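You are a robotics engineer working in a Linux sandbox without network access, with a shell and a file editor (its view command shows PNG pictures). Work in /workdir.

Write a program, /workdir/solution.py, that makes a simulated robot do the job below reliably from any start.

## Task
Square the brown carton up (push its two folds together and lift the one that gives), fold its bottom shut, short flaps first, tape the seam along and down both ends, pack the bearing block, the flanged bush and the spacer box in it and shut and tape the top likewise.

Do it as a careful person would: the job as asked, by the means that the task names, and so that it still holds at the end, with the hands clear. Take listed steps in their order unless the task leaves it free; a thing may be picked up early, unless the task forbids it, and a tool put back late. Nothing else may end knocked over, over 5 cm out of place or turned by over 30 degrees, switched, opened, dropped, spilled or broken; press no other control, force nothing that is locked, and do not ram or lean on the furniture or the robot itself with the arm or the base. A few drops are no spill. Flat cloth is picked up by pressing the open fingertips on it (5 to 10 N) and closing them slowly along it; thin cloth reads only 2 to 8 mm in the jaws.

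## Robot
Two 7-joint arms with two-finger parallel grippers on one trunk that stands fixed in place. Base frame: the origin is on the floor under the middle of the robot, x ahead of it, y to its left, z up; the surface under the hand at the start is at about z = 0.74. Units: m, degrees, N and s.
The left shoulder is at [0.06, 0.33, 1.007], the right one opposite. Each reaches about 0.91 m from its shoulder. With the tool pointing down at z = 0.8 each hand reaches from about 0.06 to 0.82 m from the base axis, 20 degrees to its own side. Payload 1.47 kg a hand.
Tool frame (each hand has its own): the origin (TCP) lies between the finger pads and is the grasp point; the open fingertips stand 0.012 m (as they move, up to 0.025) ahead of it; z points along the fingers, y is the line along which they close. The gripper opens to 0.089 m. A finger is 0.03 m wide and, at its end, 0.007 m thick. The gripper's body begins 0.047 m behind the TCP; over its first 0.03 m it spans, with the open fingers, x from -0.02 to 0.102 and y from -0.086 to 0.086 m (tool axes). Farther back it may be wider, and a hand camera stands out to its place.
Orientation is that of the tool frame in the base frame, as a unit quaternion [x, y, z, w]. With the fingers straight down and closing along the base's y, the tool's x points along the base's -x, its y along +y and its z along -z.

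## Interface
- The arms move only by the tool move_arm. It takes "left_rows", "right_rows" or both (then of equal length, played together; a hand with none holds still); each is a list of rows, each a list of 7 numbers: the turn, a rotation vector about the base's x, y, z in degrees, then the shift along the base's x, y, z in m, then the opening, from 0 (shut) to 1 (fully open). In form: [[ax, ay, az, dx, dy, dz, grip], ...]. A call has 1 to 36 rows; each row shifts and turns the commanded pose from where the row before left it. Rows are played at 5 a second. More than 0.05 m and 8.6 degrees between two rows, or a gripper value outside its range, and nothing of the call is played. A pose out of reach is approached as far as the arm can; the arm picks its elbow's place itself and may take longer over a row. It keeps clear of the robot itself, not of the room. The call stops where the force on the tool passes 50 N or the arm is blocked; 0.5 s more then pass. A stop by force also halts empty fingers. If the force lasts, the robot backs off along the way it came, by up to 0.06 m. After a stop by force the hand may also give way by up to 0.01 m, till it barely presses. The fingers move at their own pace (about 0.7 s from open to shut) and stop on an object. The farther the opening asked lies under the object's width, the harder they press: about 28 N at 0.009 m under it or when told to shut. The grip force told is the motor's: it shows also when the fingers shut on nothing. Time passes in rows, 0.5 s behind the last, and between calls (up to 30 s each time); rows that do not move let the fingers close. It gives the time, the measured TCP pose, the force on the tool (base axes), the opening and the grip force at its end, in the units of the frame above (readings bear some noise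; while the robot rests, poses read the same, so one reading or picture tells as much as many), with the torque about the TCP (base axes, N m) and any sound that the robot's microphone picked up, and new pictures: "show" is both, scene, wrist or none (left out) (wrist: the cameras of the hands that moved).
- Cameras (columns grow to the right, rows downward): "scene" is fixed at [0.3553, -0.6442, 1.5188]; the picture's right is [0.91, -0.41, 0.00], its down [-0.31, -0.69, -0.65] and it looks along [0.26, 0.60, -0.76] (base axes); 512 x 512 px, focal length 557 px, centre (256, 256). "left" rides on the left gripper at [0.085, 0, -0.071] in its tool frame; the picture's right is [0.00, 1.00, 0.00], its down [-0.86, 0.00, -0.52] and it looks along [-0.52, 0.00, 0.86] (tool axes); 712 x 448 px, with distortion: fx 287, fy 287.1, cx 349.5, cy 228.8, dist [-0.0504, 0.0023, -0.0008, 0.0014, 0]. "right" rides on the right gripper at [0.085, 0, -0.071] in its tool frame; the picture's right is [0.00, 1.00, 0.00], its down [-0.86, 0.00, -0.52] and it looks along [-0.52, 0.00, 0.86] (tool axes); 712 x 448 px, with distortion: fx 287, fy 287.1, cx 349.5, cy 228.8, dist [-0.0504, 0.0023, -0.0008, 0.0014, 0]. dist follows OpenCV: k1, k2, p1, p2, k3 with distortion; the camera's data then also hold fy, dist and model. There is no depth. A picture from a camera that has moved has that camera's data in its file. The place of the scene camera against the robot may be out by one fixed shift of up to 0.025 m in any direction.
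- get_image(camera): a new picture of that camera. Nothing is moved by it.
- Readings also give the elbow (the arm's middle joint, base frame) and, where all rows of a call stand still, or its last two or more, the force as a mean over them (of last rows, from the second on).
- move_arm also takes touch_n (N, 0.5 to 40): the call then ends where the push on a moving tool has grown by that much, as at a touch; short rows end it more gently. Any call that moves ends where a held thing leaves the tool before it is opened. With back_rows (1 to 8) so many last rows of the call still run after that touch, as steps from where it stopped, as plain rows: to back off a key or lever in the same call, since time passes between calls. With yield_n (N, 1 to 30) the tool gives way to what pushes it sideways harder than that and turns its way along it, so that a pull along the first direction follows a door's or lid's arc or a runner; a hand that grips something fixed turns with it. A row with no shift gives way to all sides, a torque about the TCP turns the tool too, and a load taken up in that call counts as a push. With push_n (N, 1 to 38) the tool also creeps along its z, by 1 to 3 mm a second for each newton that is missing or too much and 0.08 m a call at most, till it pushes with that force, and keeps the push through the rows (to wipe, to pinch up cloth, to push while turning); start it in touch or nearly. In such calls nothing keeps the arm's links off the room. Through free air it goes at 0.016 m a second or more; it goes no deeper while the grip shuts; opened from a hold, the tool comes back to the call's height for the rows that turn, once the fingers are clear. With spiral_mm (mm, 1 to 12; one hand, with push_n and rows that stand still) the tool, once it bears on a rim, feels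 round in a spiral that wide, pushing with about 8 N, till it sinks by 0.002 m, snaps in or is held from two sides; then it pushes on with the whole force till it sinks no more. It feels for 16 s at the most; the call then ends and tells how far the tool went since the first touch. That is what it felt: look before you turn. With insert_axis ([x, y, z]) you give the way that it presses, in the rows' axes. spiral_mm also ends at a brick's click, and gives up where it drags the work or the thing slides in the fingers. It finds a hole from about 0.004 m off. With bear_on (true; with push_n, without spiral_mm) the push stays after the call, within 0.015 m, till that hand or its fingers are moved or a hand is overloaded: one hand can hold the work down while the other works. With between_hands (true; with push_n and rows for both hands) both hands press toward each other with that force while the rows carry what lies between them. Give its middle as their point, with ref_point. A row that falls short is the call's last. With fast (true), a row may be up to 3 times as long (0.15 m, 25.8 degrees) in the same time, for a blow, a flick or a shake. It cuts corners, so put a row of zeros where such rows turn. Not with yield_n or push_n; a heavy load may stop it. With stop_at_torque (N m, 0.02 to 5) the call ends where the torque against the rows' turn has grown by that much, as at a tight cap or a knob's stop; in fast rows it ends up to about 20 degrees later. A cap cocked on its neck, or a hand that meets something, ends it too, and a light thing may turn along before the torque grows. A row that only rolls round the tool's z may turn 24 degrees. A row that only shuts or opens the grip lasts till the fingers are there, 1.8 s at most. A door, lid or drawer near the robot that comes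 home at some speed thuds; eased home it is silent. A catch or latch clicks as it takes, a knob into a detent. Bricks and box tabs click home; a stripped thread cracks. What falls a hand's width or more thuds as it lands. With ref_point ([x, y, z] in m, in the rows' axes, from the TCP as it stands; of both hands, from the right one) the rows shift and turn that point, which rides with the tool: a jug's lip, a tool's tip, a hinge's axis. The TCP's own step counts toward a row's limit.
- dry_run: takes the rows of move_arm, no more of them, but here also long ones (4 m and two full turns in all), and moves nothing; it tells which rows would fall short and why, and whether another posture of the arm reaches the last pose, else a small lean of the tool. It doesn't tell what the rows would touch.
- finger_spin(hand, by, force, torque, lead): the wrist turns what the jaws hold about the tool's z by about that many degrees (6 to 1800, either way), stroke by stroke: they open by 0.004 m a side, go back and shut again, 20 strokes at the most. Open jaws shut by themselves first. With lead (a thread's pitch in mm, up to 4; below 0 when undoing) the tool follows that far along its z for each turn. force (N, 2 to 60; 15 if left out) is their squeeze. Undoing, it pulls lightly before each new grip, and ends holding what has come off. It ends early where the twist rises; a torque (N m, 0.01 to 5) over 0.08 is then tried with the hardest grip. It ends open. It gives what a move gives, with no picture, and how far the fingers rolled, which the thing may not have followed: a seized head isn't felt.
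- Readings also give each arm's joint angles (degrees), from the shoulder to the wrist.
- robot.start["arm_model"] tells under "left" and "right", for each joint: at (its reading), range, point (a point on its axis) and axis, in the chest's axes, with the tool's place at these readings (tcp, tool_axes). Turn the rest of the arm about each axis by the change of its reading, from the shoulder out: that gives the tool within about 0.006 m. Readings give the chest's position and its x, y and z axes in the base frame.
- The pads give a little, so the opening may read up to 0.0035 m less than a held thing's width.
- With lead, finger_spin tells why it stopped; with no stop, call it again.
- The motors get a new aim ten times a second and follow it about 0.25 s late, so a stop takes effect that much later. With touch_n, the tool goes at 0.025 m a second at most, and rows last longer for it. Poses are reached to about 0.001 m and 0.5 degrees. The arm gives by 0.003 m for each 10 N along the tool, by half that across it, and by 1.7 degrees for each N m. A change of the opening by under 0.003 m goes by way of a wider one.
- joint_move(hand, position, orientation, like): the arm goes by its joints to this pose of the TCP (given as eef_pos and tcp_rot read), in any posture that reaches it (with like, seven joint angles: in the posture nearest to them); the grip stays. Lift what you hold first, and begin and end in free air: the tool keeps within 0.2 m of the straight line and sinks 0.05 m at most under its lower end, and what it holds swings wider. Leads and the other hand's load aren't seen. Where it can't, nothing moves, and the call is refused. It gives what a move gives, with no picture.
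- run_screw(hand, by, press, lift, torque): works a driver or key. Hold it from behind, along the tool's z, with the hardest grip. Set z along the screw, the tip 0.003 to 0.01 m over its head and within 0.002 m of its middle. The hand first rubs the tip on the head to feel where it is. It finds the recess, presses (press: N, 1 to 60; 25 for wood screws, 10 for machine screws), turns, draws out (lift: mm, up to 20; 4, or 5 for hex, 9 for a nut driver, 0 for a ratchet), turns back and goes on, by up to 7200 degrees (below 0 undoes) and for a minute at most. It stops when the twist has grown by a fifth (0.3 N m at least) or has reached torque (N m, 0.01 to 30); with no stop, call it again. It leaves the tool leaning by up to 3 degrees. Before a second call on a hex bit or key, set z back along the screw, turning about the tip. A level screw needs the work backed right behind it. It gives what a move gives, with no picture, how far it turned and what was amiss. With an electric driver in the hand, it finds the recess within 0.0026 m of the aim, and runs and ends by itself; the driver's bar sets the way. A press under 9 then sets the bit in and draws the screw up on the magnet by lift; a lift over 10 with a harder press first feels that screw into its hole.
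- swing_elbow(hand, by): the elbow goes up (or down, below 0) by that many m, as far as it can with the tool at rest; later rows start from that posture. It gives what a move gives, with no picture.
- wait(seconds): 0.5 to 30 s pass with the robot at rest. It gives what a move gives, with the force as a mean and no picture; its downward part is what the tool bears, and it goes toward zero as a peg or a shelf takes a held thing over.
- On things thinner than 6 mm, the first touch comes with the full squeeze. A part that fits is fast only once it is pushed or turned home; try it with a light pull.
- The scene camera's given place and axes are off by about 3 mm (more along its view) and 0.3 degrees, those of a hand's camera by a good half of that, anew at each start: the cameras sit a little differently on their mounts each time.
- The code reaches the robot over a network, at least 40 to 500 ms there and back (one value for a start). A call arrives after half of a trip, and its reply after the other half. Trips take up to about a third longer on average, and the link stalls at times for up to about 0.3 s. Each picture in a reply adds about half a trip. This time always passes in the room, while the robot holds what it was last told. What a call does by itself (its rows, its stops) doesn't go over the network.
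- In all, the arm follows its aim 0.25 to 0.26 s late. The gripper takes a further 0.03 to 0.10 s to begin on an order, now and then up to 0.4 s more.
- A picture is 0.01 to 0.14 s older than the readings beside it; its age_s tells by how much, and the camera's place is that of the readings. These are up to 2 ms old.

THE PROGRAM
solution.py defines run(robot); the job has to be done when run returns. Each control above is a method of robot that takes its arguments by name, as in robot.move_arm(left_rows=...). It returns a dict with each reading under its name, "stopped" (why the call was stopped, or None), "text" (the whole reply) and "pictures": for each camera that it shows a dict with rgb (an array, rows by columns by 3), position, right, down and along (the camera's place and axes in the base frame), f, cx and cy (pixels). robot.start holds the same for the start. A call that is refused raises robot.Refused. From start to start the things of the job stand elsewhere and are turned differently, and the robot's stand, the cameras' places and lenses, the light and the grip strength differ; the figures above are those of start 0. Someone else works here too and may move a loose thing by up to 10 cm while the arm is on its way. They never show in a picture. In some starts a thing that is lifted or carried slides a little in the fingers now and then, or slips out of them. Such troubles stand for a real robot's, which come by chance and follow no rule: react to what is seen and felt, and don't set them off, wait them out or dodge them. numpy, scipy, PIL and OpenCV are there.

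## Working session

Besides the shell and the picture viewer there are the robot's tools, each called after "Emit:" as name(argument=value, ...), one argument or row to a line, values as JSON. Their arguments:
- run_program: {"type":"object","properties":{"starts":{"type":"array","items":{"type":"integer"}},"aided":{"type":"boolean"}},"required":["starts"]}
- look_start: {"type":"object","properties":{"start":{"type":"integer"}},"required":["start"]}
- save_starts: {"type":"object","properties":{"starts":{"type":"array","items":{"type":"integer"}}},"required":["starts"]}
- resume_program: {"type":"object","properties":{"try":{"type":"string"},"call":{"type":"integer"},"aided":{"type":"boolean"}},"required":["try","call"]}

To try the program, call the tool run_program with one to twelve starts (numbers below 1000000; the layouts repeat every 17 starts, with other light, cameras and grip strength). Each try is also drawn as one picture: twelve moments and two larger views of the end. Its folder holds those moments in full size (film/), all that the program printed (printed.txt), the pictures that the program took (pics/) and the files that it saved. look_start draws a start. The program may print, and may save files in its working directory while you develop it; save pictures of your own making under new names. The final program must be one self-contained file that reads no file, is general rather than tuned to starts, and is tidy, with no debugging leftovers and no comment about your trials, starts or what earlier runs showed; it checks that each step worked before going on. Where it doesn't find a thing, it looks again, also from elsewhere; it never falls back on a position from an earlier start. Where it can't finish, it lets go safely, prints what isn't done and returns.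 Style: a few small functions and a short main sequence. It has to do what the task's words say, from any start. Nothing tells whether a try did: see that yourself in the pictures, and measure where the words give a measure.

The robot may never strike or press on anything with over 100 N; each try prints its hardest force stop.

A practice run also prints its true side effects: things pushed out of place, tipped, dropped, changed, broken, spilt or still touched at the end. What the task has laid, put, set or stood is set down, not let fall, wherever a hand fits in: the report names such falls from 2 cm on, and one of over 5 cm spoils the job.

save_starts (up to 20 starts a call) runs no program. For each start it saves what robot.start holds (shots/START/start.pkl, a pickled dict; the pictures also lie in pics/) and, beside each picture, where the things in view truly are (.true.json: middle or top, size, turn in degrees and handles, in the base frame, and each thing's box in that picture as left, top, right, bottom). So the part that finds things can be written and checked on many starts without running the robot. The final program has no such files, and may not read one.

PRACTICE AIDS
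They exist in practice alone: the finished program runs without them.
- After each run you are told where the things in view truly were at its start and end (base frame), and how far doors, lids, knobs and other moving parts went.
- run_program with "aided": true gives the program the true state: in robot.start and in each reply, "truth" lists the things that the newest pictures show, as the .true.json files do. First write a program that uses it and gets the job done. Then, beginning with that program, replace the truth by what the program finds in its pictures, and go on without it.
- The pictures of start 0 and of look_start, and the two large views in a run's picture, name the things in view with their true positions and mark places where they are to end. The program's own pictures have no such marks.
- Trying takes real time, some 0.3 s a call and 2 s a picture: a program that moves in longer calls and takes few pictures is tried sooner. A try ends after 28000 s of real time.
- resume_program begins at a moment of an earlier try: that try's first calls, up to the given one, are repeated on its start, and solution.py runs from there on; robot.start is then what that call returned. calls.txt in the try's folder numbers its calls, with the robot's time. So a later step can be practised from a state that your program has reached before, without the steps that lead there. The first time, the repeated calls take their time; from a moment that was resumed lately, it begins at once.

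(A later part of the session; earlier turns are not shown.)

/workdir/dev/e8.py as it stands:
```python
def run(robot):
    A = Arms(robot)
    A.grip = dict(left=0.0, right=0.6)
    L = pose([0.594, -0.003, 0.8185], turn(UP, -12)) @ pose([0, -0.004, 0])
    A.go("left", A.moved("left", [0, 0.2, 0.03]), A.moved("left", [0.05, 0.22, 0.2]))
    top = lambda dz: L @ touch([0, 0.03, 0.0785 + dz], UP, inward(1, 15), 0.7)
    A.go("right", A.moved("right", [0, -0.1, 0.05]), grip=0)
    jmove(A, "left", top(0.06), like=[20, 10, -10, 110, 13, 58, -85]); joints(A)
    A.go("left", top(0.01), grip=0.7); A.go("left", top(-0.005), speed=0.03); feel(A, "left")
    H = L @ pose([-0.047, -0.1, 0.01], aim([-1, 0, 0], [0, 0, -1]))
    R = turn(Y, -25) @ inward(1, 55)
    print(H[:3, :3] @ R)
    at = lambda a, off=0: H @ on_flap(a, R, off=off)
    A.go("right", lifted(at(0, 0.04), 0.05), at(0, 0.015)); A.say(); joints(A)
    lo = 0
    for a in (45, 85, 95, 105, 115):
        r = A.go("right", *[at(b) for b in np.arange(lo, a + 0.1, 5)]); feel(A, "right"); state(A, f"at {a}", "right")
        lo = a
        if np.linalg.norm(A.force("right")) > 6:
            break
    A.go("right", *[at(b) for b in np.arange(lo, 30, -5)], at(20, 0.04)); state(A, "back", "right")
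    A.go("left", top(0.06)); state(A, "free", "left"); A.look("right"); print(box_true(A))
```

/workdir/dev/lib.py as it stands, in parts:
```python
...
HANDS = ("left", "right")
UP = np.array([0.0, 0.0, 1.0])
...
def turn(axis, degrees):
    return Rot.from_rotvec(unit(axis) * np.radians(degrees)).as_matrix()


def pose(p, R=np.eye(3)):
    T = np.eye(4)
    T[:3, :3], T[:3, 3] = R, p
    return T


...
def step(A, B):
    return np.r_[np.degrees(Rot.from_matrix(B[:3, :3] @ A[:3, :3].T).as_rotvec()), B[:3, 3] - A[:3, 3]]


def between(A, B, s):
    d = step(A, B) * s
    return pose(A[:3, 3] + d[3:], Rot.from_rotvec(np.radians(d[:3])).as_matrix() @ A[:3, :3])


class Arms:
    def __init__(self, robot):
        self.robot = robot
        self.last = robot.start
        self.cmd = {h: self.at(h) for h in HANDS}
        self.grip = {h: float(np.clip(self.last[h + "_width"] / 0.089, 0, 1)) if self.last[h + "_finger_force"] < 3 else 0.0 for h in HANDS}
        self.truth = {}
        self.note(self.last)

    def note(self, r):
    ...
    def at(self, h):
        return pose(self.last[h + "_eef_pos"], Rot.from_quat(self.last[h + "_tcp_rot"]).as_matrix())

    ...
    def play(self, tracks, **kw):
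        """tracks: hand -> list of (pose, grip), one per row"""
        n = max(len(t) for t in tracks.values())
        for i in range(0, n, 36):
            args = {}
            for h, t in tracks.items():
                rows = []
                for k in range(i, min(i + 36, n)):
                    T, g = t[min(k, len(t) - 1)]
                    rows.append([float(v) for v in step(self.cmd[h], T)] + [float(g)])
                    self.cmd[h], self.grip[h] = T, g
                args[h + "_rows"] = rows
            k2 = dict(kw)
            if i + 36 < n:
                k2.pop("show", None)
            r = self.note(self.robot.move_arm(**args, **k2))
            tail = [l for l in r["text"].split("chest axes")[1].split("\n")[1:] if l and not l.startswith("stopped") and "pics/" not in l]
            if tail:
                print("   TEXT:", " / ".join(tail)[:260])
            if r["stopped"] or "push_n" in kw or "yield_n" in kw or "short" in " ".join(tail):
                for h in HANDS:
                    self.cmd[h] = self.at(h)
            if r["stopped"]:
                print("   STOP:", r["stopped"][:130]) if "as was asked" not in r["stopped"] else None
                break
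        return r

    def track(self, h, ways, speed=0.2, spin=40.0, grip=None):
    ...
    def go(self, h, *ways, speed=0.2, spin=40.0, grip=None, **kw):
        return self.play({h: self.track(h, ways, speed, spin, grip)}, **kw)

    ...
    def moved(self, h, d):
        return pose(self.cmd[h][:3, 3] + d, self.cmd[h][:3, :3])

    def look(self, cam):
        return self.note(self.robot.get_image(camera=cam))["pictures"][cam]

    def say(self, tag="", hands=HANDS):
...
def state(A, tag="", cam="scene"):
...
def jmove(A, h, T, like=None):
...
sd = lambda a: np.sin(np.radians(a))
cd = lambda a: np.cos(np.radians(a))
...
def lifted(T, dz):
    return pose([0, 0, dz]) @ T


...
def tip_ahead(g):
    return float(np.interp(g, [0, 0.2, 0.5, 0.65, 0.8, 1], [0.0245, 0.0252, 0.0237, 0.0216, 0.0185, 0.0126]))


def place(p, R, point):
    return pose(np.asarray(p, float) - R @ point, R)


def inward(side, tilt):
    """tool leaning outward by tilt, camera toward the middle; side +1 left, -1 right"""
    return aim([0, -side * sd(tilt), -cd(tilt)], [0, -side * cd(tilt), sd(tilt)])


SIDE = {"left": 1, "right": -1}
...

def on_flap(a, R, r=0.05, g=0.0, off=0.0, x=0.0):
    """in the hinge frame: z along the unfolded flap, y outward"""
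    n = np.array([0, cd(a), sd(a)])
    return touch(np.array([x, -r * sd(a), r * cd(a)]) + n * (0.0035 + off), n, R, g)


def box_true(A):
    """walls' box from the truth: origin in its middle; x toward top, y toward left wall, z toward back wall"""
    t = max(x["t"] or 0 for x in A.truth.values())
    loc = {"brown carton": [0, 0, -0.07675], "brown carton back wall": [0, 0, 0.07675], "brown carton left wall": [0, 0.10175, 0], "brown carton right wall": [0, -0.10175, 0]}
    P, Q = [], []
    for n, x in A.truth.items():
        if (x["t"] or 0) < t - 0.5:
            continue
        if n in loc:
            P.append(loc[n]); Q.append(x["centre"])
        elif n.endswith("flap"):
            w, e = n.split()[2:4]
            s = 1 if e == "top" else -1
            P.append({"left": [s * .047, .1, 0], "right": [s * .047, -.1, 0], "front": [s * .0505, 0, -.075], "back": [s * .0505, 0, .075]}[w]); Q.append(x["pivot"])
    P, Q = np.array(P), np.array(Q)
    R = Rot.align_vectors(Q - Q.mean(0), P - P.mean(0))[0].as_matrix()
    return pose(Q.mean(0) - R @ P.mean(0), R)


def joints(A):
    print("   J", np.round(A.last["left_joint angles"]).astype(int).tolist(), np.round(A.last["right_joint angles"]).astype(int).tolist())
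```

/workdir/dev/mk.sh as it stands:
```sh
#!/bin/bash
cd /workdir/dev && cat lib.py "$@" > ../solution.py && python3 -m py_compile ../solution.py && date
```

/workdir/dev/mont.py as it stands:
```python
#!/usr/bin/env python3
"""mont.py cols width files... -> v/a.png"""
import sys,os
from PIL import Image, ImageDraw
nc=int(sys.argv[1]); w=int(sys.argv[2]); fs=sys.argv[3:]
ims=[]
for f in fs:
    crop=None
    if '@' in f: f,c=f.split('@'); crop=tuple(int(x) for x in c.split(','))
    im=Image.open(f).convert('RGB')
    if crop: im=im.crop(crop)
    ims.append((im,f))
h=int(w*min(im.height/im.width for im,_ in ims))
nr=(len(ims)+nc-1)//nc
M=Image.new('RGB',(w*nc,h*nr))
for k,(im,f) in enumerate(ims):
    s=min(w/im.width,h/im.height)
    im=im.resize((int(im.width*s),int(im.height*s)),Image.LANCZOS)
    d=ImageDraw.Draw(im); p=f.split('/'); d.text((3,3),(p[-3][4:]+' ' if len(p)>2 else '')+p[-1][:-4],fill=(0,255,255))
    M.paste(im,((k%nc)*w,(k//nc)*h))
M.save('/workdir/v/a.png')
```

Emit:
resume_program(
  try="014_start5",
  call=81,
  aided=true,
)

```text
start 5: the program ran to its end; ended at 171 s after 18 calls; force stops 0; side effects: none; picture: runs/015_start5/film.png
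truly, at the start (base frame, m): brown carton middle [0.63, 0.005, 0.742], turned -90.0 degrees; bearing block middle [0.682, 0.145, 0.753], turned 7.0 degrees; brown carton inside top [0.585, 0.005, 0.818], turned -90.0 degrees; flanged bush middle [0.753, 0.316, 0.755], turned 25.0 degrees; spacer box middle [0.827, 0.238, 0.755], turned -4.0 degrees; brown carton back bottom flap middle [0.541, -0.145, 0.751], turned to 0.0 degrees (shut 90.0, open 0.0); brown carton right bottom flap middle [0.545, -0.17, 0.744], turned to -0.0 degrees (shut 90.0, open 0.0); brown carton front bottom flap middle [0.541, 0.005, 0.742], turned to 0.0 degrees (shut 90.0, open 0.0); brown carton left bottom flap middle [0.545, 0.03, 0.748], turned to 0.0 degrees (shut 90.0, open 0.0); brown carton back wall middle [0.63, -0.145, 0.751], turned to 178.0 degrees (shut 90.0, open 0.0); brown carton right wall middle [0.63, -0.17, 0.744], turned to 2.0 degrees (shut 90.0, open 0.0); brown carton left wall middle [0.63, 0.03, 0.748], turned to 2.0 degrees (shut 90.0, open 0.0); brown carton back top flap middle [0.719, -0.145, 0.751], turned to 0.0 degrees (shut 90.0, open 0.0); brown carton front top flap middle [0.719, 0.005, 0.742], turned to 0.0 degrees (shut 90.0, open 0.0); brown carton left top flap middle [0.715, 0.03, 0.748], turned to 0.0 degrees (shut 90.0, open 0.0); red tape gun middle [0.634, -0.406, 0.769], turned 10.0 degrees
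truly, at the end (base frame, m): brown carton middle [0.612, 0.011, 0.742], turned -102.0 degrees; bearing block middle [0.5, 0.361, 0.753], turned 7.0 degrees; brown carton inside top [0.569, 0.02, 0.819], turned -102.0 degrees; flanged bush middle [0.753, 0.316, 0.755], turned 25.0 degrees; spacer box middle [0.827, 0.238, 0.755], turned -4.0 degrees; brown carton back wall middle [0.611, 0.002, 0.895], turned to 93.5 degrees (shut 90.0, open 0.0); brown carton right bottom flap middle [0.512, -0.063, 0.819], turned to 20.3 degrees (shut 90.0, open 0.0); brown carton back bottom flap middle [0.524, 0.021, 0.895], turned to 0.0 degrees (shut 90.0, open 0.0); brown carton back top flap middle [0.698, -0.016, 0.895], turned to 0.0 degrees (shut 90.0, open 0.0); brown carton right wall middle [0.59, -0.093, 0.819], turned to 86.5 degrees (shut 90.0, open 0.0); brown carton left bottom flap middle [0.558, 0.091, 0.817], turned to 52.1 degrees (shut 90.0, open 0.0); brown carton left wall middle [0.633, 0.106, 0.819], turned to 86.5 degrees (shut 90.0, open 0.0); brown carton front bottom flap middle [0.526, 0.029, 0.742], turned to -0.3 degrees (shut 90.0, open 0.0); brown carton left top flap middle [0.716, 0.088, 0.819], turned to 0.0 degrees (shut 90.0, open 0.0); brown carton right top flap middle [0.673, -0.111, 0.818], turned to -0.0 degrees (shut 90.0, open 0.0); brown carton front top flap middle [0.699, -0.008, 0.742], turned to 0.5 degrees (shut 90.0, open 0.0)
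truly, parts that move: brown carton back bottom flap turns from 90 (shut) to 0 (open) degrees: 0 at the start, 0 to 0 on the way, 0 at the end; brown carton right bottom flap turns from 90 (shut) to 0 (open) degrees: -0 at the start, -0 to 40.6 on the way, 20.3 at the end; brown carton front bottom flap turns from 90 (shut) to 0 (open) degrees: 0 at the start, -0.3 to 0 on the way, -0.3 at the end; brown carton left bottom flap turns from 90 (shut) to 0 (open) degrees: 0 at the start, 0 to 88.9 on the way, 52.1 at the end; brown carton back wall turns from 90 (shut) to 0 (open) degrees: 178 at the start, 68.8 to 178 on the way, 93.5 at the end; brown carton right wall turns from 90 (shut) to 0 (open) degrees: 2 at the start, 2 to 111.2 on the way, 86.5 at the end; brown carton left wall turns from 90 (shut) to 0 (open) degrees: 2 at the start, 2 to 111.2 on the way, 86.5 at the end; brown carton back top flap turns from 90 (shut) to 0 (open) degrees: 0 at the start, 0 to 0 on the way, 0 at the end
   J [15, 27, 12, 81, 10, 69, -80] [32, 8, -24, 107, 3, 66, -83]
 t=154 F [-1.21, 0.62, 6.26] T [0.12, 0.17, 0.01] w 0.0629 2.1 e [0.2 0.1 0.1] [-0.3 -1.   4.7] []
[[-0.6069  0.4134  0.6788]
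 [ 0.7154 -0.0879  0.6932]
 [ 0.3462  0.9063 -0.2424]]
 t=157.8 | l p=[0.6005 0.0264 0.9204] e=[-0.  -1.2  4.7] ea=0.2 F=[-0.9, 0.6, 7.2] w=0.0629 | r p=[ 0.4531 -0.1283  0.8326] e=[-2.1 -0.2 -1.8] ea=0.1 F=[-0.3, 0.5, -0.6] w=0.0
   J [15, 29, 12, 87, 10, 61, -81] [115, -86, -123, 163, -22, -53, -154]
 t=162 F [-2.67, -3.67, 0.85] T [0.01, 0.03, 0.0] w 0.0 21.2 e [-0.1  0.  -0.1] [-0.7 -2.  -0.3] []
## at 45 t=162 walls L/R/B 86.7 86.7 93.3 | bot LRFB 52.2 37.6 -0.0 0.0 | top 0.0 -0.0 0.5 0.0 | [0.596, -0.002, 0.742] yaw -103.0 tilt 0 | F [0.9, 2.8, 7.5] [-2.7, -3.8, 0.6]
 t=165 F [-4.92, -3.64, 0.66] T [-0.02, 0.03, -0.09] w 0.0 20.9 e [-0.   0.1 -0. ] [-2.4 -1.3 -0.5] []
## at 85 t=165 walls L/R/B 86.7 86.7 93.3 | bot LRFB 52.2 40.6 -0.0 0.0 | top 0.0 -0.0 0.5 0.0 | [0.615, 0.011, 0.742] yaw -102.0 tilt 0 | F [2.6, 1.7, 5.9] [-5.7, -2.5, 0.3]
## back t=169 walls L/R/B 86.5 86.5 93.5 | bot LRFB 52.1 20.3 -0.3 0.0 | top 0.0 -0.0 0.5 0.0 | [0.614, 0.011, 0.742] yaw -102.0 tilt 0 | F [1.4, 0.9, 4.9] [0.9, 0.0, -0.5]
## free t=170 walls L/R/B 86.5 86.5 93.5 | bot LRFB 52.1 20.3 -0.3 0.0 | top 0.0 -0.0 0.5 0.0 | [0.612, 0.011, 0.742] yaw -102.0 tilt 0 | F [-0.2, 0.2, 0.5] [0.0, 0.3, 0.3]
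[[ 0.9777  0.2098 -0.0041  0.6116]
 [-0.2098  0.9775 -0.0218  0.0065]
 [-0.0005  0.0221  0.9998  0.8186]
 [ 0.      0.      0.      1.    ]]
```

```bash
cd /workdir; ls runs; ls runs/015_start5/pics | grep png; ls runs/015_start5/film; python3 dev/mont.py 3 600 runs/015_start5/pics/*.png $(ls runs/015_start5/film/*.png | sed -n 9p)
```

```text
002_start5
003_start0
004_start0
005_start0
006_start0
007_start5
008_start5
009_start5
010_start5
011_start5
012_start5
013_start5
014_start5
015_start5
106_scene.png
118_right.png
121_right.png
123_right.png
126_left.png
127_right.png
00_44s.png
01_59s.png
02_66s.png
03_80s.png
04_91s.png
05_103s.png
06_110s.png
07_125s.png
08_140s.png
09_153s.png
10_162s.png
11_171s.png
```

View /workdir/v/a.png

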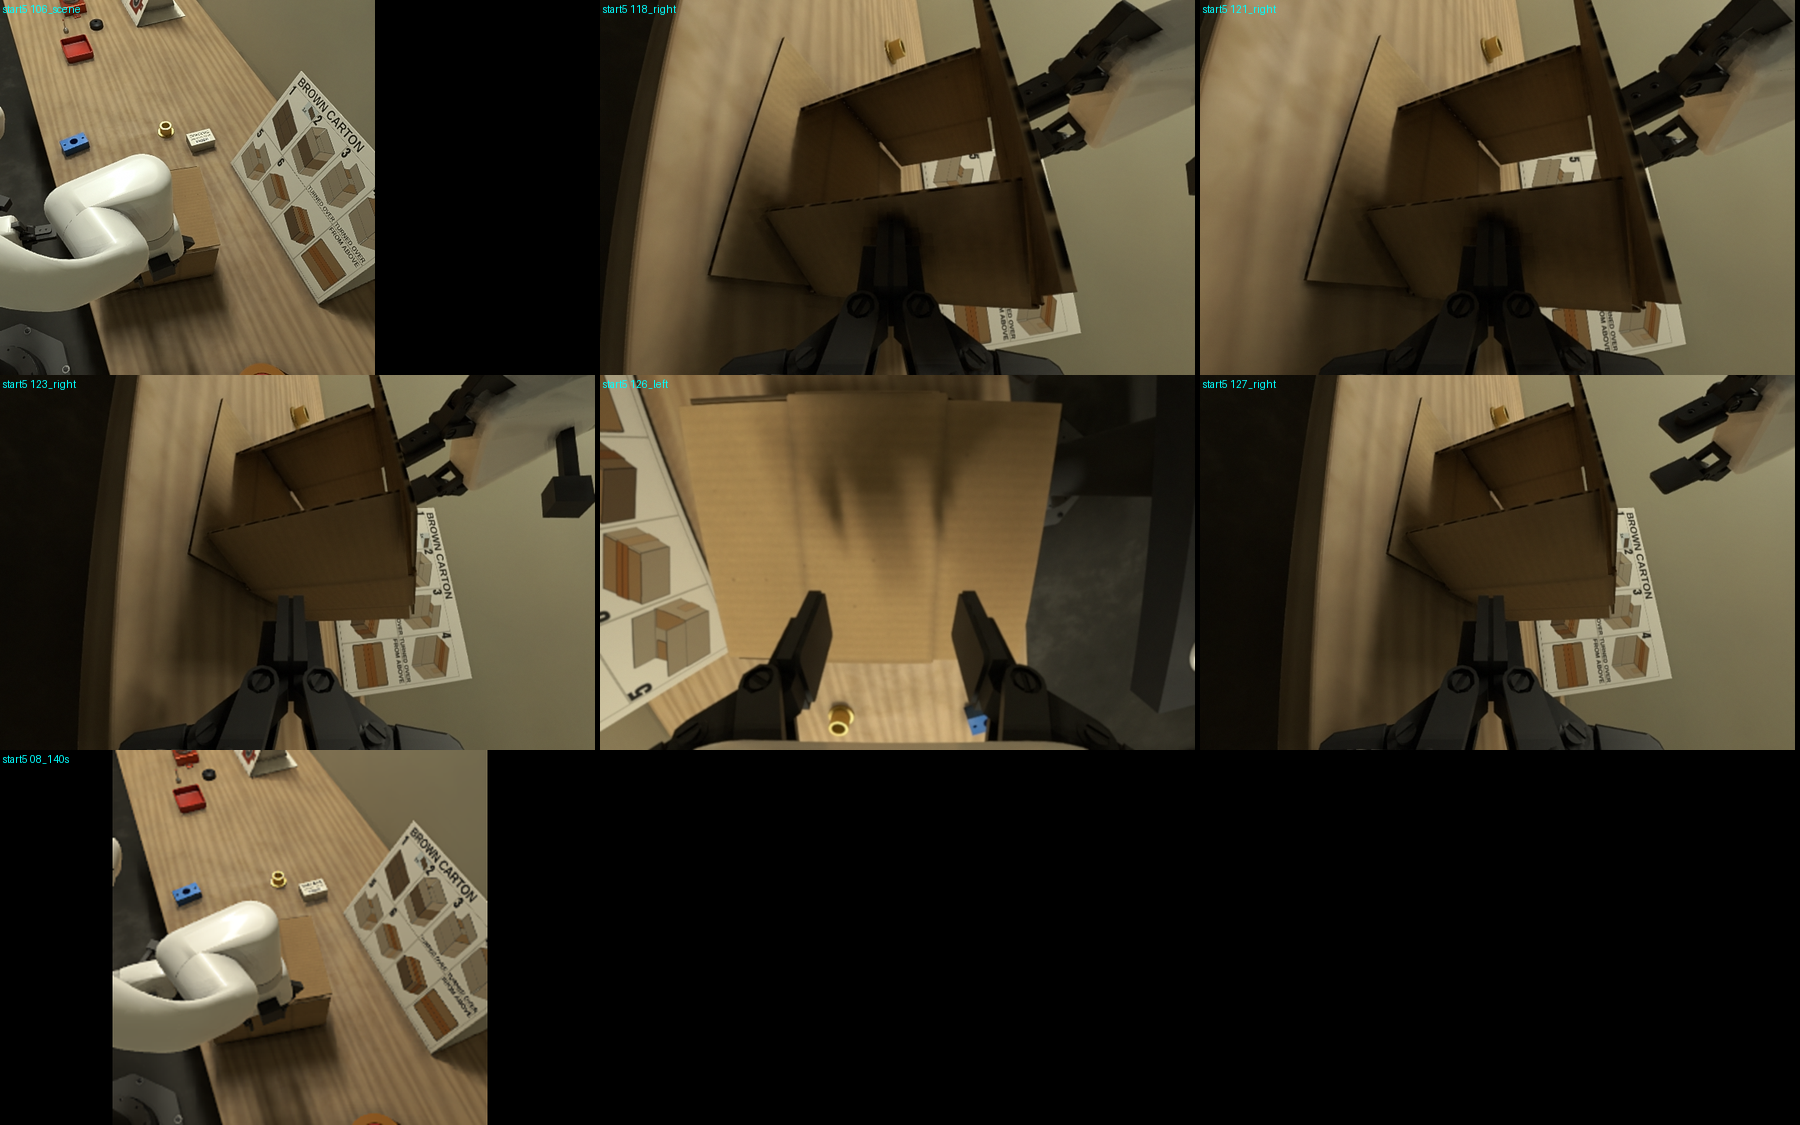

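```bash
cd /workdir/dev; python3 - <<'E'
s=open('lib.py').read()
i=s.index('def on_flap'); j=s.index('def box_true')
s=s[:i]+'''def on_flap(a, R, r=0.058, g=0.0, off=0.0, x=0.0, edge=-1):
    """in the hinge frame: z along the unfolded flap, y outward"""
    n = np.array([0, cd(a), sd(a)])
    return place(np.array([x, -r * sd(a), r * cd(a)]) + n * (0.0035 + off), R, [edge * 0.015, 0, tip_ahead(g)])


'''+s[j:]
open('lib.py','w').write(s)
s=open('e8.py').read()
s=s.replace('top(-0.005)','top(-0.009)').replace('lifted(at(0, 0.04), 0.05), at(0, 0.015)','lifted(at(0, 0.05), 0.05), at(0, 0.03)').replace('> 6:','> 8:').replace('(45, 85, 95, 105, 115)','(10, 25, 45, 65, 85, 95, 105, 115, 125)')
open('e8.py','w').write(s)
E
./mk.sh e8.py
```

```text
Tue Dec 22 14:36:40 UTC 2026
```

Emit:
resume_program(
  try="014_start5",
  call=81,
  aided=true,
)

```text
start 5: the program ran to its end; ended at 188 s after 39 calls; force stops 0; side effects: none; picture: runs/016_start5/film.png
truly, at the start (base frame, m): brown carton middle [0.63, 0.005, 0.742], turned -90.0 degrees; bearing block middle [0.682, 0.145, 0.753], turned 7.0 degrees; brown carton inside top [0.585, 0.005, 0.818], turned -90.0 degrees; flanged bush middle [0.753, 0.316, 0.755], turned 25.0 degrees; spacer box middle [0.827, 0.238, 0.755], turned -4.0 degrees; brown carton back bottom flap middle [0.541, -0.145, 0.751], turned to 0.0 degrees (shut 90.0, open 0.0); brown carton right bottom flap middle [0.545, -0.17, 0.744], turned to -0.0 degrees (shut 90.0, open 0.0); brown carton front bottom flap middle [0.541, 0.005, 0.742], turned to 0.0 degrees (shut 90.0, open 0.0); brown carton left bottom flap middle [0.545, 0.03, 0.748], turned to 0.0 degrees (shut 90.0, open 0.0); brown carton back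 wall middle [0.63, -0.145, 0.751], turned to 178.0 degrees (shut 90.0, open 0.0); brown carton right wall middle [0.63, -0.17, 0.744], turned to 2.0 degrees (shut 90.0, open 0.0); brown carton left wall middle [0.63, 0.03, 0.748], turned to 2.0 degrees (shut 90.0, open 0.0); brown carton back top flap middle [0.719, -0.145, 0.751], turned to 0.0 degrees (shut 90.0, open 0.0); brown carton front top flap middle [0.719, 0.005, 0.742], turned to 0.0 degrees (shut 90.0, open 0.0); brown carton left top flap middle [0.715, 0.03, 0.748], turned to 0.0 degrees (shut 90.0, open 0.0); red tape gun middle [0.634, -0.406, 0.769], turned 10.0 degrees
truly, at the end (base frame, m): brown carton middle [0.635, 0.014, 0.742], turned -92.0 degrees; bearing block middle [0.5, 0.361, 0.753], turned 7.0 degrees; brown carton inside top [0.59, 0.015, 0.819], turned -92.0 degrees; flanged bush middle [0.753, 0.316, 0.755], turned 25.0 degrees; spacer box middle [0.827, 0.238, 0.755], turned -4.0 degrees; brown carton back wall middle [0.635, 0.005, 0.895], turned to 93.5 degrees (shut 90.0, open 0.0); brown carton back bottom flap middle [0.546, 0.008, 0.895], turned to 0.6 degrees (shut 90.0, open 0.0); brown carton right bottom flap middle [0.552, -0.07, 0.82], turned to 30.8 degrees (shut 90.0, open 0.0); brown carton back top flap middle [0.723, 0.001, 0.895], turned to 0.0 degrees (shut 90.0, open 0.0); brown carton left bottom flap middle [0.567, 0.084, 0.817], turned to 52.0 degrees (shut 90.0, open 0.0); brown carton left wall middle [0.638, 0.111, 0.819], turned to 86.5 degrees (shut 90.0, open 0.0); brown carton right wall middle [0.631, -0.093, 0.819], turned to 86.5 degrees (shut 90.0, open 0.0); brown carton left top flap middle [0.723, 0.108, 0.819], turned to 0.0 degrees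 (shut 90.0, open 0.0); brown carton front bottom flap middle [0.546, 0.017, 0.742], turned to -0.3 degrees (shut 90.0, open 0.0); brown carton right top flap middle [0.716, -0.096, 0.818], turned to -0.0 degrees (shut 90.0, open 0.0); brown carton front top flap middle [0.723, 0.01, 0.742], turned to 0.5 degrees (shut 90.0, open 0.0)
truly, parts that move: brown carton back bottom flap turns from 90 (shut) to 0 (open) degrees: 0 at the start, -3.2 to 0.6 on the way, 0.6 at the end; brown carton right bottom flap turns from 90 (shut) to 0 (open) degrees: -0 at the start, -0 to 56.4 on the way, 30.8 at the end; brown carton front bottom flap turns from 90 (shut) to 0 (open) degrees: 0 at the start, -0.9 to 0 on the way, -0.3 at the end; brown carton left bottom flap turns from 90 (shut) to 0 (open) degrees: 0 at the start, 0 to 52.4 on the way, 52 at the end; brown carton back wall turns from 90 (shut) to 0 (open) degrees: 178 at the start, 92.6 to 178 on the way, 93.5 at the end; brown carton right wall turns from 90 (shut) to 0 (open) degrees: 2 at the start, 2 to 87.4 on the way, 86.5 at the end; brown carton left wall turns from 90 (shut) to 0 (open) degrees: 2 at the start, 2 to 87.4 on the way, 86.5 at the end; brown carton back top flap turns from 90 (shut) to 0 (open) degrees: 0 at the start, 0 to 0 on the way, 0 at the end
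 w 0.0 21.5 e [-0.1 -0.3 -0.3] [-1.1 -1.5 -1.2] []
## at 45 t=166 walls L/R/B 86.7 86.7 93.3 | bot LRFB 52.2 41.8 -0.0 0.0 | top 0.0 -0.0 0.5 0.0 | [0.596, -0.003, 0.742] yaw -102.0 tilt 0 | F [-2.8, 2.4, 11.5] [-2.6, -2.8, 1.2]
 t=169 F [-5.97, -3.67, 0.02] T [0.13, -0.16, -0.01] w 0.0 20.9 e [ 0.1 -0.3  0.1] [-3.1 -1.9 -1.7] []
## at 65 t=169 walls L/R/B 86.7 86.7 93.3 | bot LRFB 52.2 54.7 -0.1 -3.2 | top 0.0 -0.0 0.5 0.0 | [0.6, -0.001, 0.742] yaw -102.0 tilt 0 | F [2.2, 2.8, 10.0] [-5.4, -3.8, -0.3]
 t=172 F [-6.93, -4.75, -1.7] T [0.27, -0.21, 0.03] w 0.0 21.1 e [ 0.4 -0.3  0.2] [-4.5 -0.2 -2. ] []
## at 85 t=172 walls L/R/B 87.0 87.0 93.0 | bot LRFB 52.1 55.2 -0.0 -2.8 | top 0.0 -0.0 0.5 0.0 | [0.617, 0.006, 0.742] yaw -101.0 tilt 0 | F [4.2, 3.6, 8.8] [-6.5, -3.6, -2.1]
 t=174 F [-6.55, -3.75, -1.29] T [0.28, -0.19, 0.04] w 0.0 21.1 e [ 0.4 -0.3  0.2] [-3.4 -2.  -1.7] []
## at 95 t=174 walls L/R/B 86.8 86.8 93.2 | bot LRFB 52.1 55.5 0.0 -2.9 | top 0.0 -0.0 0.5 0.0 | [0.625, 0.009, 0.742] yaw -98.0 tilt 0 | F [4.8, 2.8, 9.1] [-6.7, -2.9, -0.5]
 t=177 F [-6.11, -4.13, -1.52] T [0.3, -0.18, 0.04] w 0.0 21.8 e [ 0.4 -0.3  0.2] [-3.5 -1.6 -1.8] []
## at 105 t=177 walls L/R/B 87.4 87.4 92.6 | bot LRFB 52.1 56.2 0.0 -2.8 | top 0.0 -0.0 0.5 0.0 | [0.631, 0.01, 0.742] yaw -96.0 tilt 0 | F [4.0, 3.3, 9.4] [-6.2, -3.2, -1.5]
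 t=179 F [-5.6, -3.16, -1.73] T [0.25, -0.16, 0.04] w 0.0 21.4 e [ 0.2 -0.3  0.1] [-3.2 -1.3 -2.3] []
## at 115 t=179 walls L/R/B 87.3 87.3 92.7 | bot LRFB 52.1 56.3 0.0 -2.5 | top 0.0 -0.0 0.5 0.0 | [0.636, 0.012, 0.742] yaw -93.0 tilt 0 | F [4.6, 2.0, 8.0] [-5.7, -3.5, -1.0]
 t=182 F [-4.84, -0.93, -1.31] T [0.09, -0.12, 0.01] w 0.0 20.7 e [ 0.1 -0.2  0.2] [-3.5 -0.3 -2.3] []
## at 125 t=182 walls L/R/B 86.7 86.7 93.3 | bot LRFB 52.1 55.5 -0.0 -2.5 | top 0.0 -0.0 0.5 0.0 | [0.64, 0.014, 0.742] yaw -91.0 tilt 0 | F [4.6, 1.1, 7.6] [-4.9, -0.8, -0.5]
## back t=187 walls L/R/B 86.6 86.6 93.4 | bot LRFB 52.0 30.8 -0.0 0.6 | top 0.0 -0.0 0.5 0.0 | [0.637, 0.014, 0.742] yaw -92.0 tilt 0 | F [2.0, 2.0, 9.4] [-0.7, 0.0, 0.5]
   STOP: stopped in row 2 (left hand): the held thing left the tool; the commanded pose is now the measured one
## free t=188 walls L/R/B 86.5 86.5 93.5 | bot LRFB 52.0 30.8 -0.3 0.6 | top 0.0 -0.0 0.5 0.0 | [0.635, 0.014, 0.742] yaw -92.0 tilt 0 | F [-0.1, -1.4, 4.5] [-0.4, -0.5, 0.9]
[[ 0.9994  0.036   0.0005  0.6347]
 [-0.0359  0.9991 -0.0225  0.0092]
 [-0.0013  0.0225  0.9997  0.8186]
 [ 0.      0.      0.      1.    ]]
```

```bash
cd /workdir/dev; python3 - <<'E'
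s=open('lib.py').read()
s=s.replace('''            if r["stopped"]:
                print("   STOP:"''','''            if r["stopped"] and "left the tool" in r["stopped"] and not self.careful:
                k = i + int(r["stopped"].split("row ")[1].split()[0]) - 1
                print("   (left the tool, going on)")
                return self.play({h: self.track(h, [t[min(k, len(t) - 1)][0]], grip=t[min(k, len(t) - 1)][1]) + t[k + 1:] for h, t in tracks.items()}, **kw)
            if r["stopped"]:
                print("   STOP:"''').replace("        self.truth = {}\n","        self.truth = {}\n        self.careful = False\n")
s+='''

def clamp(side, roll, gap, g=0.6):
    return pose([0, 0, 0], turn(Y, roll)) @ place([0, side * gap, 0], inward(side, 55), [0.015, 0, tip_ahead(g)])


def pair(A, f, ss, g=None, **kw):
    """both hands in step; f(side, s) gives the pose"""
    tr = {h: [] for h in HANDS}
    at = dict(A.cmd)
    speed, spin = kw.pop("speed", 0.15), kw.pop("spin", 35)
    for s in ss:
        to = {h: f(SIDE[h], s) for h in HANDS}
        ds = [step(at[h], to[h]) for h in HANDS]
        n = int(max([1] + [np.ceil(np.linalg.norm(d[3:]) / (speed * 0.2)) for d in ds] + [np.ceil(np.linalg.norm(d[:3]) / (spin * 0.2)) for d in ds]))
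        for h in HANDS:
            tr[h] += [(between(at[h], to[h], (k + 1) / n), A.grip[h] if g is None else g) for k in range(n)]
        at = to
    return A.play(tr, **kw)
'''
open('lib.py','w').write(s)
E
cat > e9.py <<'E'

def run(robot):
    A = Arms(robot)
    A.grip = dict(left=0.0, right=0.6)
    L = pose([0.594, -0.003, 0.8185], turn(UP, -12)) @ pose([0, -0.004, 0])
    A.go("left", A.moved("left", [0, 0.2, 0.03]), A.moved("left", [0.05, 0.22, 0.1]))
    A.go("right", A.moved("right", [0, -0.08, 0.0]))
    jmove(A, "left", lifted(L @ clamp(1, -45, 0.16), 0.05), like=[-17, 40, 20, 112, 67, 56, -145]); joints(A)
    jmove(A, "right", lifted(L @ clamp(-1, -45, 0.16), 0.05), like=[60, 40, -20, 112, -67, 56, -10]); joints(A)
    pair(A, lambda s, d: L @ clamp(s, -45, d), [0.12], g=0.6); A.say()
    pair(A, lambda s, d: L @ clamp(s, -45, d), [0.099], speed=0.03); A.say(); state(A, "clamped", "left")
    B = pose([0.56, -0.02, 0.74 + 0.1255])
    M0, M1 = lifted(L, 0.03), lifted(B, 0.02)
    pair(A, lambda s, d: M0 @ clamp(s, -45, 0.099), [0], speed=0.05); A.say()
    pair(A, lambda s, t: lifted(between(M0, M1, t), 0.035 * np.sin(np.pi * t)) @ clamp(s, -45 + 90 * t, 0.099), np.linspace(0, 1, 19)); A.say(); joints(A); state(A, "turned", "left"); A.look("scene"); print(box_true(A))
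    pair(A, lambda s, d: B @ clamp(s, 45, 0.099), [0], speed=0.03); A.say()
    pair(A, lambda s, d: B @ clamp(s, 45, d), [0.11], speed=0.02)
    pair(A, lambda s, d: B @ clamp(s, 45, d), [0.18]); state(A, "stood", "left"); A.look("right"); print(box_true(A))
E
./mk.sh e9.py
```

```text
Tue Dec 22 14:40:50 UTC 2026
```

Emit:
resume_program(
  try="014_start5",
  call=81,
  aided=true,
)

```text
start 5: the program ran to its end; ended at 168 s after 16 calls; force stops 0; side effects: none; picture: runs/017_start5/film.png
truly, at the start (base frame, m): brown carton middle [0.63, 0.005, 0.742], turned -90.0 degrees; bearing block middle [0.682, 0.145, 0.753], turned 7.0 degrees; brown carton inside top [0.585, 0.005, 0.818], turned -90.0 degrees; flanged bush middle [0.753, 0.316, 0.755], turned 25.0 degrees; spacer box middle [0.827, 0.238, 0.755], turned -4.0 degrees; brown carton back bottom flap middle [0.541, -0.145, 0.751], turned to 0.0 degrees (shut 90.0, open 0.0); brown carton right bottom flap middle [0.545, -0.17, 0.744], turned to -0.0 degrees (shut 90.0, open 0.0); brown carton front bottom flap middle [0.541, 0.005, 0.742], turned to 0.0 degrees (shut 90.0, open 0.0); brown carton left bottom flap middle [0.545, 0.03, 0.748], turned to 0.0 degrees (shut 90.0, open 0.0); brown carton back wall middle [0.63, -0.145, 0.751], turned to 178.0 degrees (shut 90.0, open 0.0); brown carton right wall middle [0.63, -0.17, 0.744], turned to 2.0 degrees (shut 90.0, open 0.0); brown carton left wall middle [0.63, 0.03, 0.748], turned to 2.0 degrees (shut 90.0, open 0.0); brown carton back top flap middle [0.719, -0.145, 0.751], turned to 0.0 degrees (shut 90.0, open 0.0); brown carton front top flap middle [0.719, 0.005, 0.742], turned to 0.0 degrees (shut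 90.0, open 0.0); brown carton left top flap middle [0.715, 0.03, 0.748], turned to 0.0 degrees (shut 90.0, open 0.0); red tape gun middle [0.634, -0.406, 0.769], turned 10.0 degrees
truly, at the end (base frame, m): brown carton middle [0.652, -0.016, 0.743], turned -115.0 degrees; bearing block middle [0.5, 0.361, 0.753], turned 7.0 degrees; flanged bush middle [0.753, 0.316, 0.755], turned 25.0 degrees; spacer box middle [0.827, 0.238, 0.755], turned -4.0 degrees; brown carton right wall middle [0.608, -0.115, 0.819], turned to 85.0 degrees (shut 90.0, open 0.0); brown carton left bottom flap middle [0.618, 0.072, 0.818], turned to 52.3 degrees (shut 90.0, open 0.0); brown carton right top flap middle [0.685, -0.151, 0.817], turned to -0.0 degrees (shut 90.0, open 0.0); brown carton right bottom flap middle [0.531, -0.079, 0.821], turned to -0.0 degrees (shut 90.0, open 0.0); brown carton back bottom flap middle [0.569, 0.009, 0.898], turned to -0.6 degrees (shut 90.0, open 0.0); brown carton left wall middle [0.694, 0.07, 0.82], turned to 85.0 degrees (shut 90.0, open 0.0); brown carton front bottom flap middle [0.572, 0.022, 0.743], turned to -2.6 degrees (shut 90.0, open 0.0); brown carton back wall middle [0.65, -0.029, 0.896], turned to 95.0 degrees (shut 90.0, open 0.0); brown carton back top flap middle [0.73, -0.067, 0.894], turned to 0.0 degrees (shut 90.0, open 0.0); brown carton left top flap middle [0.771, 0.034, 0.818], turned to 0.0 degrees (shut 90.0, open 0.0); brown carton front top flap middle [0.733, -0.054, 0.742], turned to 1.4 degrees (shut 90.0, open 0.0); leaflet middle [0.969, -0.07, 0.873], turned -90.0 degrees
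truly, parts that move: brown carton back bottom flap turns from 90 (shut) to 0 (open) degrees: 0 at the start, -0.6 to 0 on the way, -0.6 at the end; brown carton right bottom flap turns from 90 (shut) to 0 (open) degrees: -0 at the start, -0 to -0 on the way, -0 at the end; brown carton front bottom flap turns from 90 (shut) to 0 (open) degrees: 0 at the start, -2.6 to 0 on the way, -2.6 at the end; brown carton left bottom flap turns from 90 (shut) to 0 (open) degrees: 0 at the start, 0 to 52.4 on the way, 52.3 at the end; brown carton back wall turns from 90 (shut) to 0 (open) degrees: 178 at the start, 93.9 to 178 on the way, 95 at the end; brown carton right wall turns from 90 (shut) to 0 (open) degrees: 2 at the start, 2 to 86.1 on the way, 85 at the end; brown carton left wall turns from 90 (shut) to 0 (open) degrees: 2 at the start, 2 to 86.1 on the way, 85 at the end; brown carton back top flap turns from 90 (shut) to 0 (open) degrees: 0 at the start, 0 to 0 on the way, 0 at the end
   J [-57, 55, 66, 115, 34, 31, -165] [33, 11, -23, 111, 5, 58, -82]
   J [-57, 55, 66, 115, 34, 31, -165] [-44, 40, 34, 136, -72, -44, -49]
 t=155.8 | l p=[0.6233 0.1372 0.8188] e=[-0.1  0.4 -0.1] ea=0.5 F=[0.0, 0.0, 1.7] w=0.053 | r p=[ 0.5616 -0.1514  0.8185] e=[-0.7 -0.9 -0.4] ea=0.2 F=[0.0, -2.1, 0.3] w=0.053
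 t=157.2 | l p=[0.6186 0.1157 0.8203] e=[-0.4 -0.6  1.4] ea=0.4 F=[-0.2, -0.2, -0.1] w=0.053 | r p=[ 0.5661 -0.1299  0.8186] e=[-0.6  0.1 -0.3] ea=0.2 F=[-0.1, 0.0, 0.2] w=0.053
## clamped t=157 walls L/R/B 85.4 85.4 94.6 | bot LRFB 52.4 -0.0 -2.0 -0.6 | top 0.0 -0.0 1.1 0.0 | [0.668, -0.022, 0.743] yaw -120.0 tilt 1 | F [-0.2, -0.2, -0.1] [-0.1, 0.0, 0.2]
 t=158.7 | l p=[0.6183 0.1159 0.8485] e=[-0.7 -0.4 -0.4] ea=0.4 F=[-0.6, -0.5, -0.3] w=0.053 | r p=[ 0.5662 -0.1298  0.8487] e=[-0.5  0.2 -0.2] ea=0.2 F=[-1.1, 0.3, -0.2] w=0.053
 t=163.5 | l p=[0.5598 0.1064 0.8864] e=[-0.6  0.5  0.5] ea=0.1 F=[0.2, -0.4, -0.7] w=0.053 | r p=[ 0.5608 -0.1469  0.8854] e=[ 0.4 -1.  -0.5] ea=0.2 F=[-0.7, 0.2, 0.1] w=0.053
   J [-34, 52, 49, 92, 26, 74, -68] [-53, 82, 80, 92, -14, 75, -44]
## turned t=164 walls L/R/B 85.0 85.0 95.0 | bot LRFB 52.3 -0.0 -2.6 -0.6 | top 0.0 -0.0 1.4 0.0 | [0.652, -0.016, 0.743] yaw -115.0 tilt 1 | F [0.2, -0.4, -0.7] [-0.7, 0.2, 0.1]
[[ 0.9056  0.424   0.0051  0.6512]
 [-0.4236  0.9051 -0.0379 -0.0228]
 [-0.0207  0.0321  0.9993  0.8194]
 [ 0.      0.      0.      1.    ]]
 t=165.2 | l p=[0.5598 0.1065 0.8652] e=[-0.6  0.6 -0.7] ea=0.1 F=[0.1, -0.1, -0.2] w=0.053 | r p=[ 0.5601 -0.1457  0.8661] e=[-0.3  0.2  0.2] ea=0.2 F=[-0.3, -1.0, 0.0] w=0.053
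## stood t=168 walls L/R/B 85.0 85.0 95.0 | bot LRFB 52.3 -0.0 -2.6 -0.6 | top 0.0 -0.0 1.4 0.0 | [0.652, -0.016, 0.743] yaw -115.0 tilt 1 | F [-1.1, -0.5, 0.0] [-0.6, 0.3, -0.2]
[[ 0.9056  0.424   0.0051  0.6512]
 [-0.4236  0.9051 -0.0379 -0.0228]
 [-0.0207  0.0321  0.9993  0.8194]
 [ 0.      0.      0.      1.    ]]
```

```bash
cd /workdir/dev; python3 - <<'E'
s=open('e9.py').read()
i=s.index('    A.go("left", A.moved'); j=s.index('    pair(A, lambda s, d: L @ clamp(s, -45, d), [0.12]')
s=s[:i]+'''    A.go("left", A.moved("left", [0, 0.2, 0.03]), A.moved("left", [0.03, 0.3, 0.2]))
    A.go("right", A.moved("right", [0, -0.08, 0.0]))
    jmove(A, "left", pose([0.5, 0.32, 1.0], inward(1, 20)), like=[20, 10, -10, 110, 13, 58, -85]); joints(A); state(A, "jm", "left")
    pair(A, lambda s, d: lifted(L @ clamp(s, -45, d), 0.03), [0.17], g=0.6); joints(A); state(A, "near", "left")
'''+s[j:]
open('e9.py','w').write(s)
E
./mk.sh e9.py
```

```text
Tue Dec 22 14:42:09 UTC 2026
```

Emit:
resume_program(
  try="014_start5",
  call=81,
  aided=true,
)

```text
start 5: the program ran to its end; ended at 171 s after 18 calls; force stops 0; side effects: none; picture: runs/018_start5/film.png
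truly, at the start (base frame, m): brown carton middle [0.63, 0.005, 0.742], turned -90.0 degrees; bearing block middle [0.682, 0.145, 0.753], turned 7.0 degrees; brown carton inside top [0.585, 0.005, 0.818], turned -90.0 degrees; flanged bush middle [0.753, 0.316, 0.755], turned 25.0 degrees; spacer box middle [0.827, 0.238, 0.755], turned -4.0 degrees; brown carton back bottom flap middle [0.541, -0.145, 0.751], turned to 0.0 degrees (shut 90.0, open 0.0); brown carton right bottom flap middle [0.545, -0.17, 0.744], turned to -0.0 degrees (shut 90.0, open 0.0); brown carton front bottom flap middle [0.541, 0.005, 0.742], turned to 0.0 degrees (shut 90.0, open 0.0); brown carton left bottom flap middle [0.545, 0.03, 0.748], turned to 0.0 degrees (shut 90.0, open 0.0); brown carton back wall middle [0.63, -0.145, 0.751], turned to 178.0 degrees (shut 90.0, open 0.0); brown carton right wall middle [0.63, -0.17, 0.744], turned to 2.0 degrees (shut 90.0, open 0.0); brown carton left wall middle [0.63, 0.03, 0.748], turned to 2.0 degrees (shut 90.0, open 0.0); brown carton back top flap middle [0.719, -0.145, 0.751], turned to 0.0 degrees (shut 90.0, open 0.0); brown carton front top flap middle [0.719, 0.005, 0.742], turned to 0.0 degrees (shut 90.0, open 0.0); brown carton left top flap middle [0.715, 0.03, 0.748], turned to 0.0 degrees (shut 90.0, open 0.0); red tape gun middle [0.634, -0.406, 0.769], turned 10.0 degrees
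truly, at the end (base frame, m): brown carton middle [0.484, -0.017, 0.866], turned -89.0 degrees; bearing block middle [0.5, 0.361, 0.753], turned 7.0 degrees; brown carton inside top [0.561, -0.016, 0.911], turned -89.0 degrees; flanged bush middle [0.753, 0.316, 0.755], turned 25.0 degrees; spacer box middle [0.827, 0.238, 0.755], turned -4.0 degrees; brown carton left wall middle [0.559, 0.081, 0.866], turned to 86.4 degrees (shut 90.0, open 0.0); brown carton right wall middle [0.562, -0.122, 0.866], turned to 86.4 degrees (shut 90.0, open 0.0); brown carton left top flap middle [0.559, 0.081, 0.782], turned to 0.0 degrees (shut 90.0, open 0.0); brown carton right top flap middle [0.562, -0.122, 0.782], turned to -0.0 degrees (shut 90.0, open 0.0); brown carton right bottom flap middle [0.562, -0.122, 0.951], turned to -0.0 degrees (shut 90.0, open 0.0); brown carton left bottom flap middle [0.558, 0.051, 0.937], turned to 52.4 degrees (shut 90.0, open 0.0); brown carton back wall middle [0.637, -0.024, 0.866], turned to 93.6 degrees (shut 90.0, open 0.0); brown carton front top flap middle [0.484, -0.017, 0.778], turned to 0.7 degrees (shut 90.0, open 0.0); brown carton back top flap middle [0.637, -0.024, 0.778], turned to -0.1 degrees (shut 90.0, open 0.0); brown carton front bottom flap middle [0.484, -0.017, 0.955], turned to -0.5 degrees (shut 90.0, open 0.0); brown carton back bottom flap middle [0.637, -0.024, 0.955], turned to 0.0 degrees (shut 90.0, open 0.0)
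truly, parts that move: brown carton back bottom flap turns from 90 (shut) to 0 (open) degrees: 0 at the start, 0 to 0 on the way, 0 at the end; brown carton right bottom flap turns from 90 (shut) to 0 (open) degrees: -0 at the start, -0 to -0 on the way, -0 at the end; brown carton front bottom flap turns from 90 (shut) to 0 (open) degrees: 0 at the start, -0.9 to 0 on the way, -0.5 at the end; brown carton left bottom flap turns from 90 (shut) to 0 (open) degrees: 0 at the start, 0 to 52.4 on the way, 52.4 at the end; brown carton back wall turns from 90 (shut) to 0 (open) degrees: 178 at the start, 91.3 to 178 on the way, 93.6 at the end; brown carton right wall turns from 90 (shut) to 0 (open) degrees: 2 at the start, 2 to 88.7 on the way, 86.4 at the end; brown carton left wall turns from 90 (shut) to 0 (open) degrees: 2 at the start, 2 to 88.7 on the way, 86.4 at the end; brown carton back top flap turns from 90 (shut) to 0 (open) degrees: 0 at the start, -0.1 to 0 on the way, -0.1 at the end
   J [22, -6, -29, 119, 18, 70, -104] [33, 11, -23, 111, 5, 58, -82]
## jm t=151 walls L/R/B 86.1 86.1 93.9 | bot LRFB 52.4 -0.0 -0.9 0.0 | top 0.0 -0.0 0.5 0.0 | [0.594, -0.003, 0.742] yaw -102.0 tilt 0 | F [-0.4, -0.5, -0.1] [0.0, 0.3, 0.6]
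   J [114, -78, -106, 115, -11, 27, -137] [-76, 68, 68, 148, -24, -17, -115]
## near t=157 walls L/R/B 86.1 86.1 93.9 | bot LRFB 52.4 -0.0 -0.9 0.0 | top 0.0 -0.0 0.5 0.0 | [0.594, -0.003, 0.742] yaw -102.0 tilt 0 | F [0.0, 0.8, 0.4] [0.1, 0.4, 0.5]
 t=158.6 | l p=[0.6245 0.1361 0.8208] e=[ 1.1 -0.7  1.9] ea=0.2 F=[0.1, 0.1, -1.8] w=0.0527 | r p=[ 0.5624 -0.1507  0.8177] e=[ 0.1 -0.2 -1.2] ea=0.2 F=[-0.2, 0.8, -0.5] w=0.053
 t=160.1 | l p=[0.6213 0.1205 0.8191] e=[2.3 4.2 0.2] ea=0.5 F=[-0.5, 5.8, 0.8] w=0.0531 | r p=[ 0.5677 -0.1346  0.8186] e=[ 1.  -4.6 -0.3] ea=0.6 F=[-0.7, -6.0, 0.5] w=0.0531
## clamped t=160 walls L/R/B 88.6 88.6 91.4 | bot LRFB 52.4 -0.0 0.0 0.0 | top 0.0 -0.0 0.5 0.0 | [0.595, -0.005, 0.742] yaw -102.0 tilt 0 | F [-0.5, 5.8, 0.8] [-0.7, -6.0, 0.5]
 t=161.7 | l p=[0.6209 0.1205 0.8483] e=[ 1.9  4.2 -0.6] ea=0.5 F=[0.3, 5.6, -1.0] w=0.0531 | r p=[ 0.5679 -0.1343  0.848 ] e=[ 1.2 -4.3 -0.9] ea=0.6 F=[-0.7, -5.9, 0.9] w=0.0531
 t=166.1 | l p=[0.5615 0.1101 0.8862] e=[1.1 4.2 0.3] ea=0.2 F=[-0.7, 6.7, 1.4] w=0.0531 | r p=[ 0.5619 -0.1502  0.8842] e=[ 1.5 -4.3 -1.7] ea=0.5 F=[1.1, -7.2, -0.8] w=0.0531
   J [139, -60, -120, 93, 15, 71, -62] [-46, 62, 63, 92, 10, 74, -60]
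## turned t=166 walls L/R/B 88.2 88.2 91.8 | bot LRFB 52.4 -0.0 0.0 0.0 | top 0.0 -0.0 0.5 0.0 | [0.485, -0.018, 0.884] yaw -90.0 tilt 90 | F [-0.7, 6.7, 1.4] [1.1, -7.2, -0.8]
[[ 0.0012  0.0055  1.      0.5613]
 [ 0.0161  0.9999 -0.0055 -0.0202]
 [-0.9999  0.0161  0.0011  0.8843]
 [ 0.      0.      0.      1.    ]]
 t=167.8 | l p=[0.5615 0.11   0.8666] e=[1.1 4.1 0.7] ea=0.3 F=[-1.1, 8.1, 0.8] w=0.0536 | r p=[ 0.5629 -0.1501  0.8668] e=[ 2.5 -4.2  0.9] ea=0.5 F=[0.2, -6.5, 3.4] w=0.0537
## stood t=171 walls L/R/B 86.4 86.4 93.6 | bot LRFB 52.4 -0.0 -0.5 ? | top 0.0 -0.0 0.7 -0.1 | [0.484, -0.017, 0.866] yaw -89.0 tilt 90 | F [-0.3, 0.0, 0.8] [-0.3, -0.5, 0.0]
[[ 0.      0.0071  1.      0.5605]
 [ 0.      1.     -0.0071 -0.0205]
 [-1.      0.      0.      0.8663]
 [ 0.      0.      0.      1.    ]]
```

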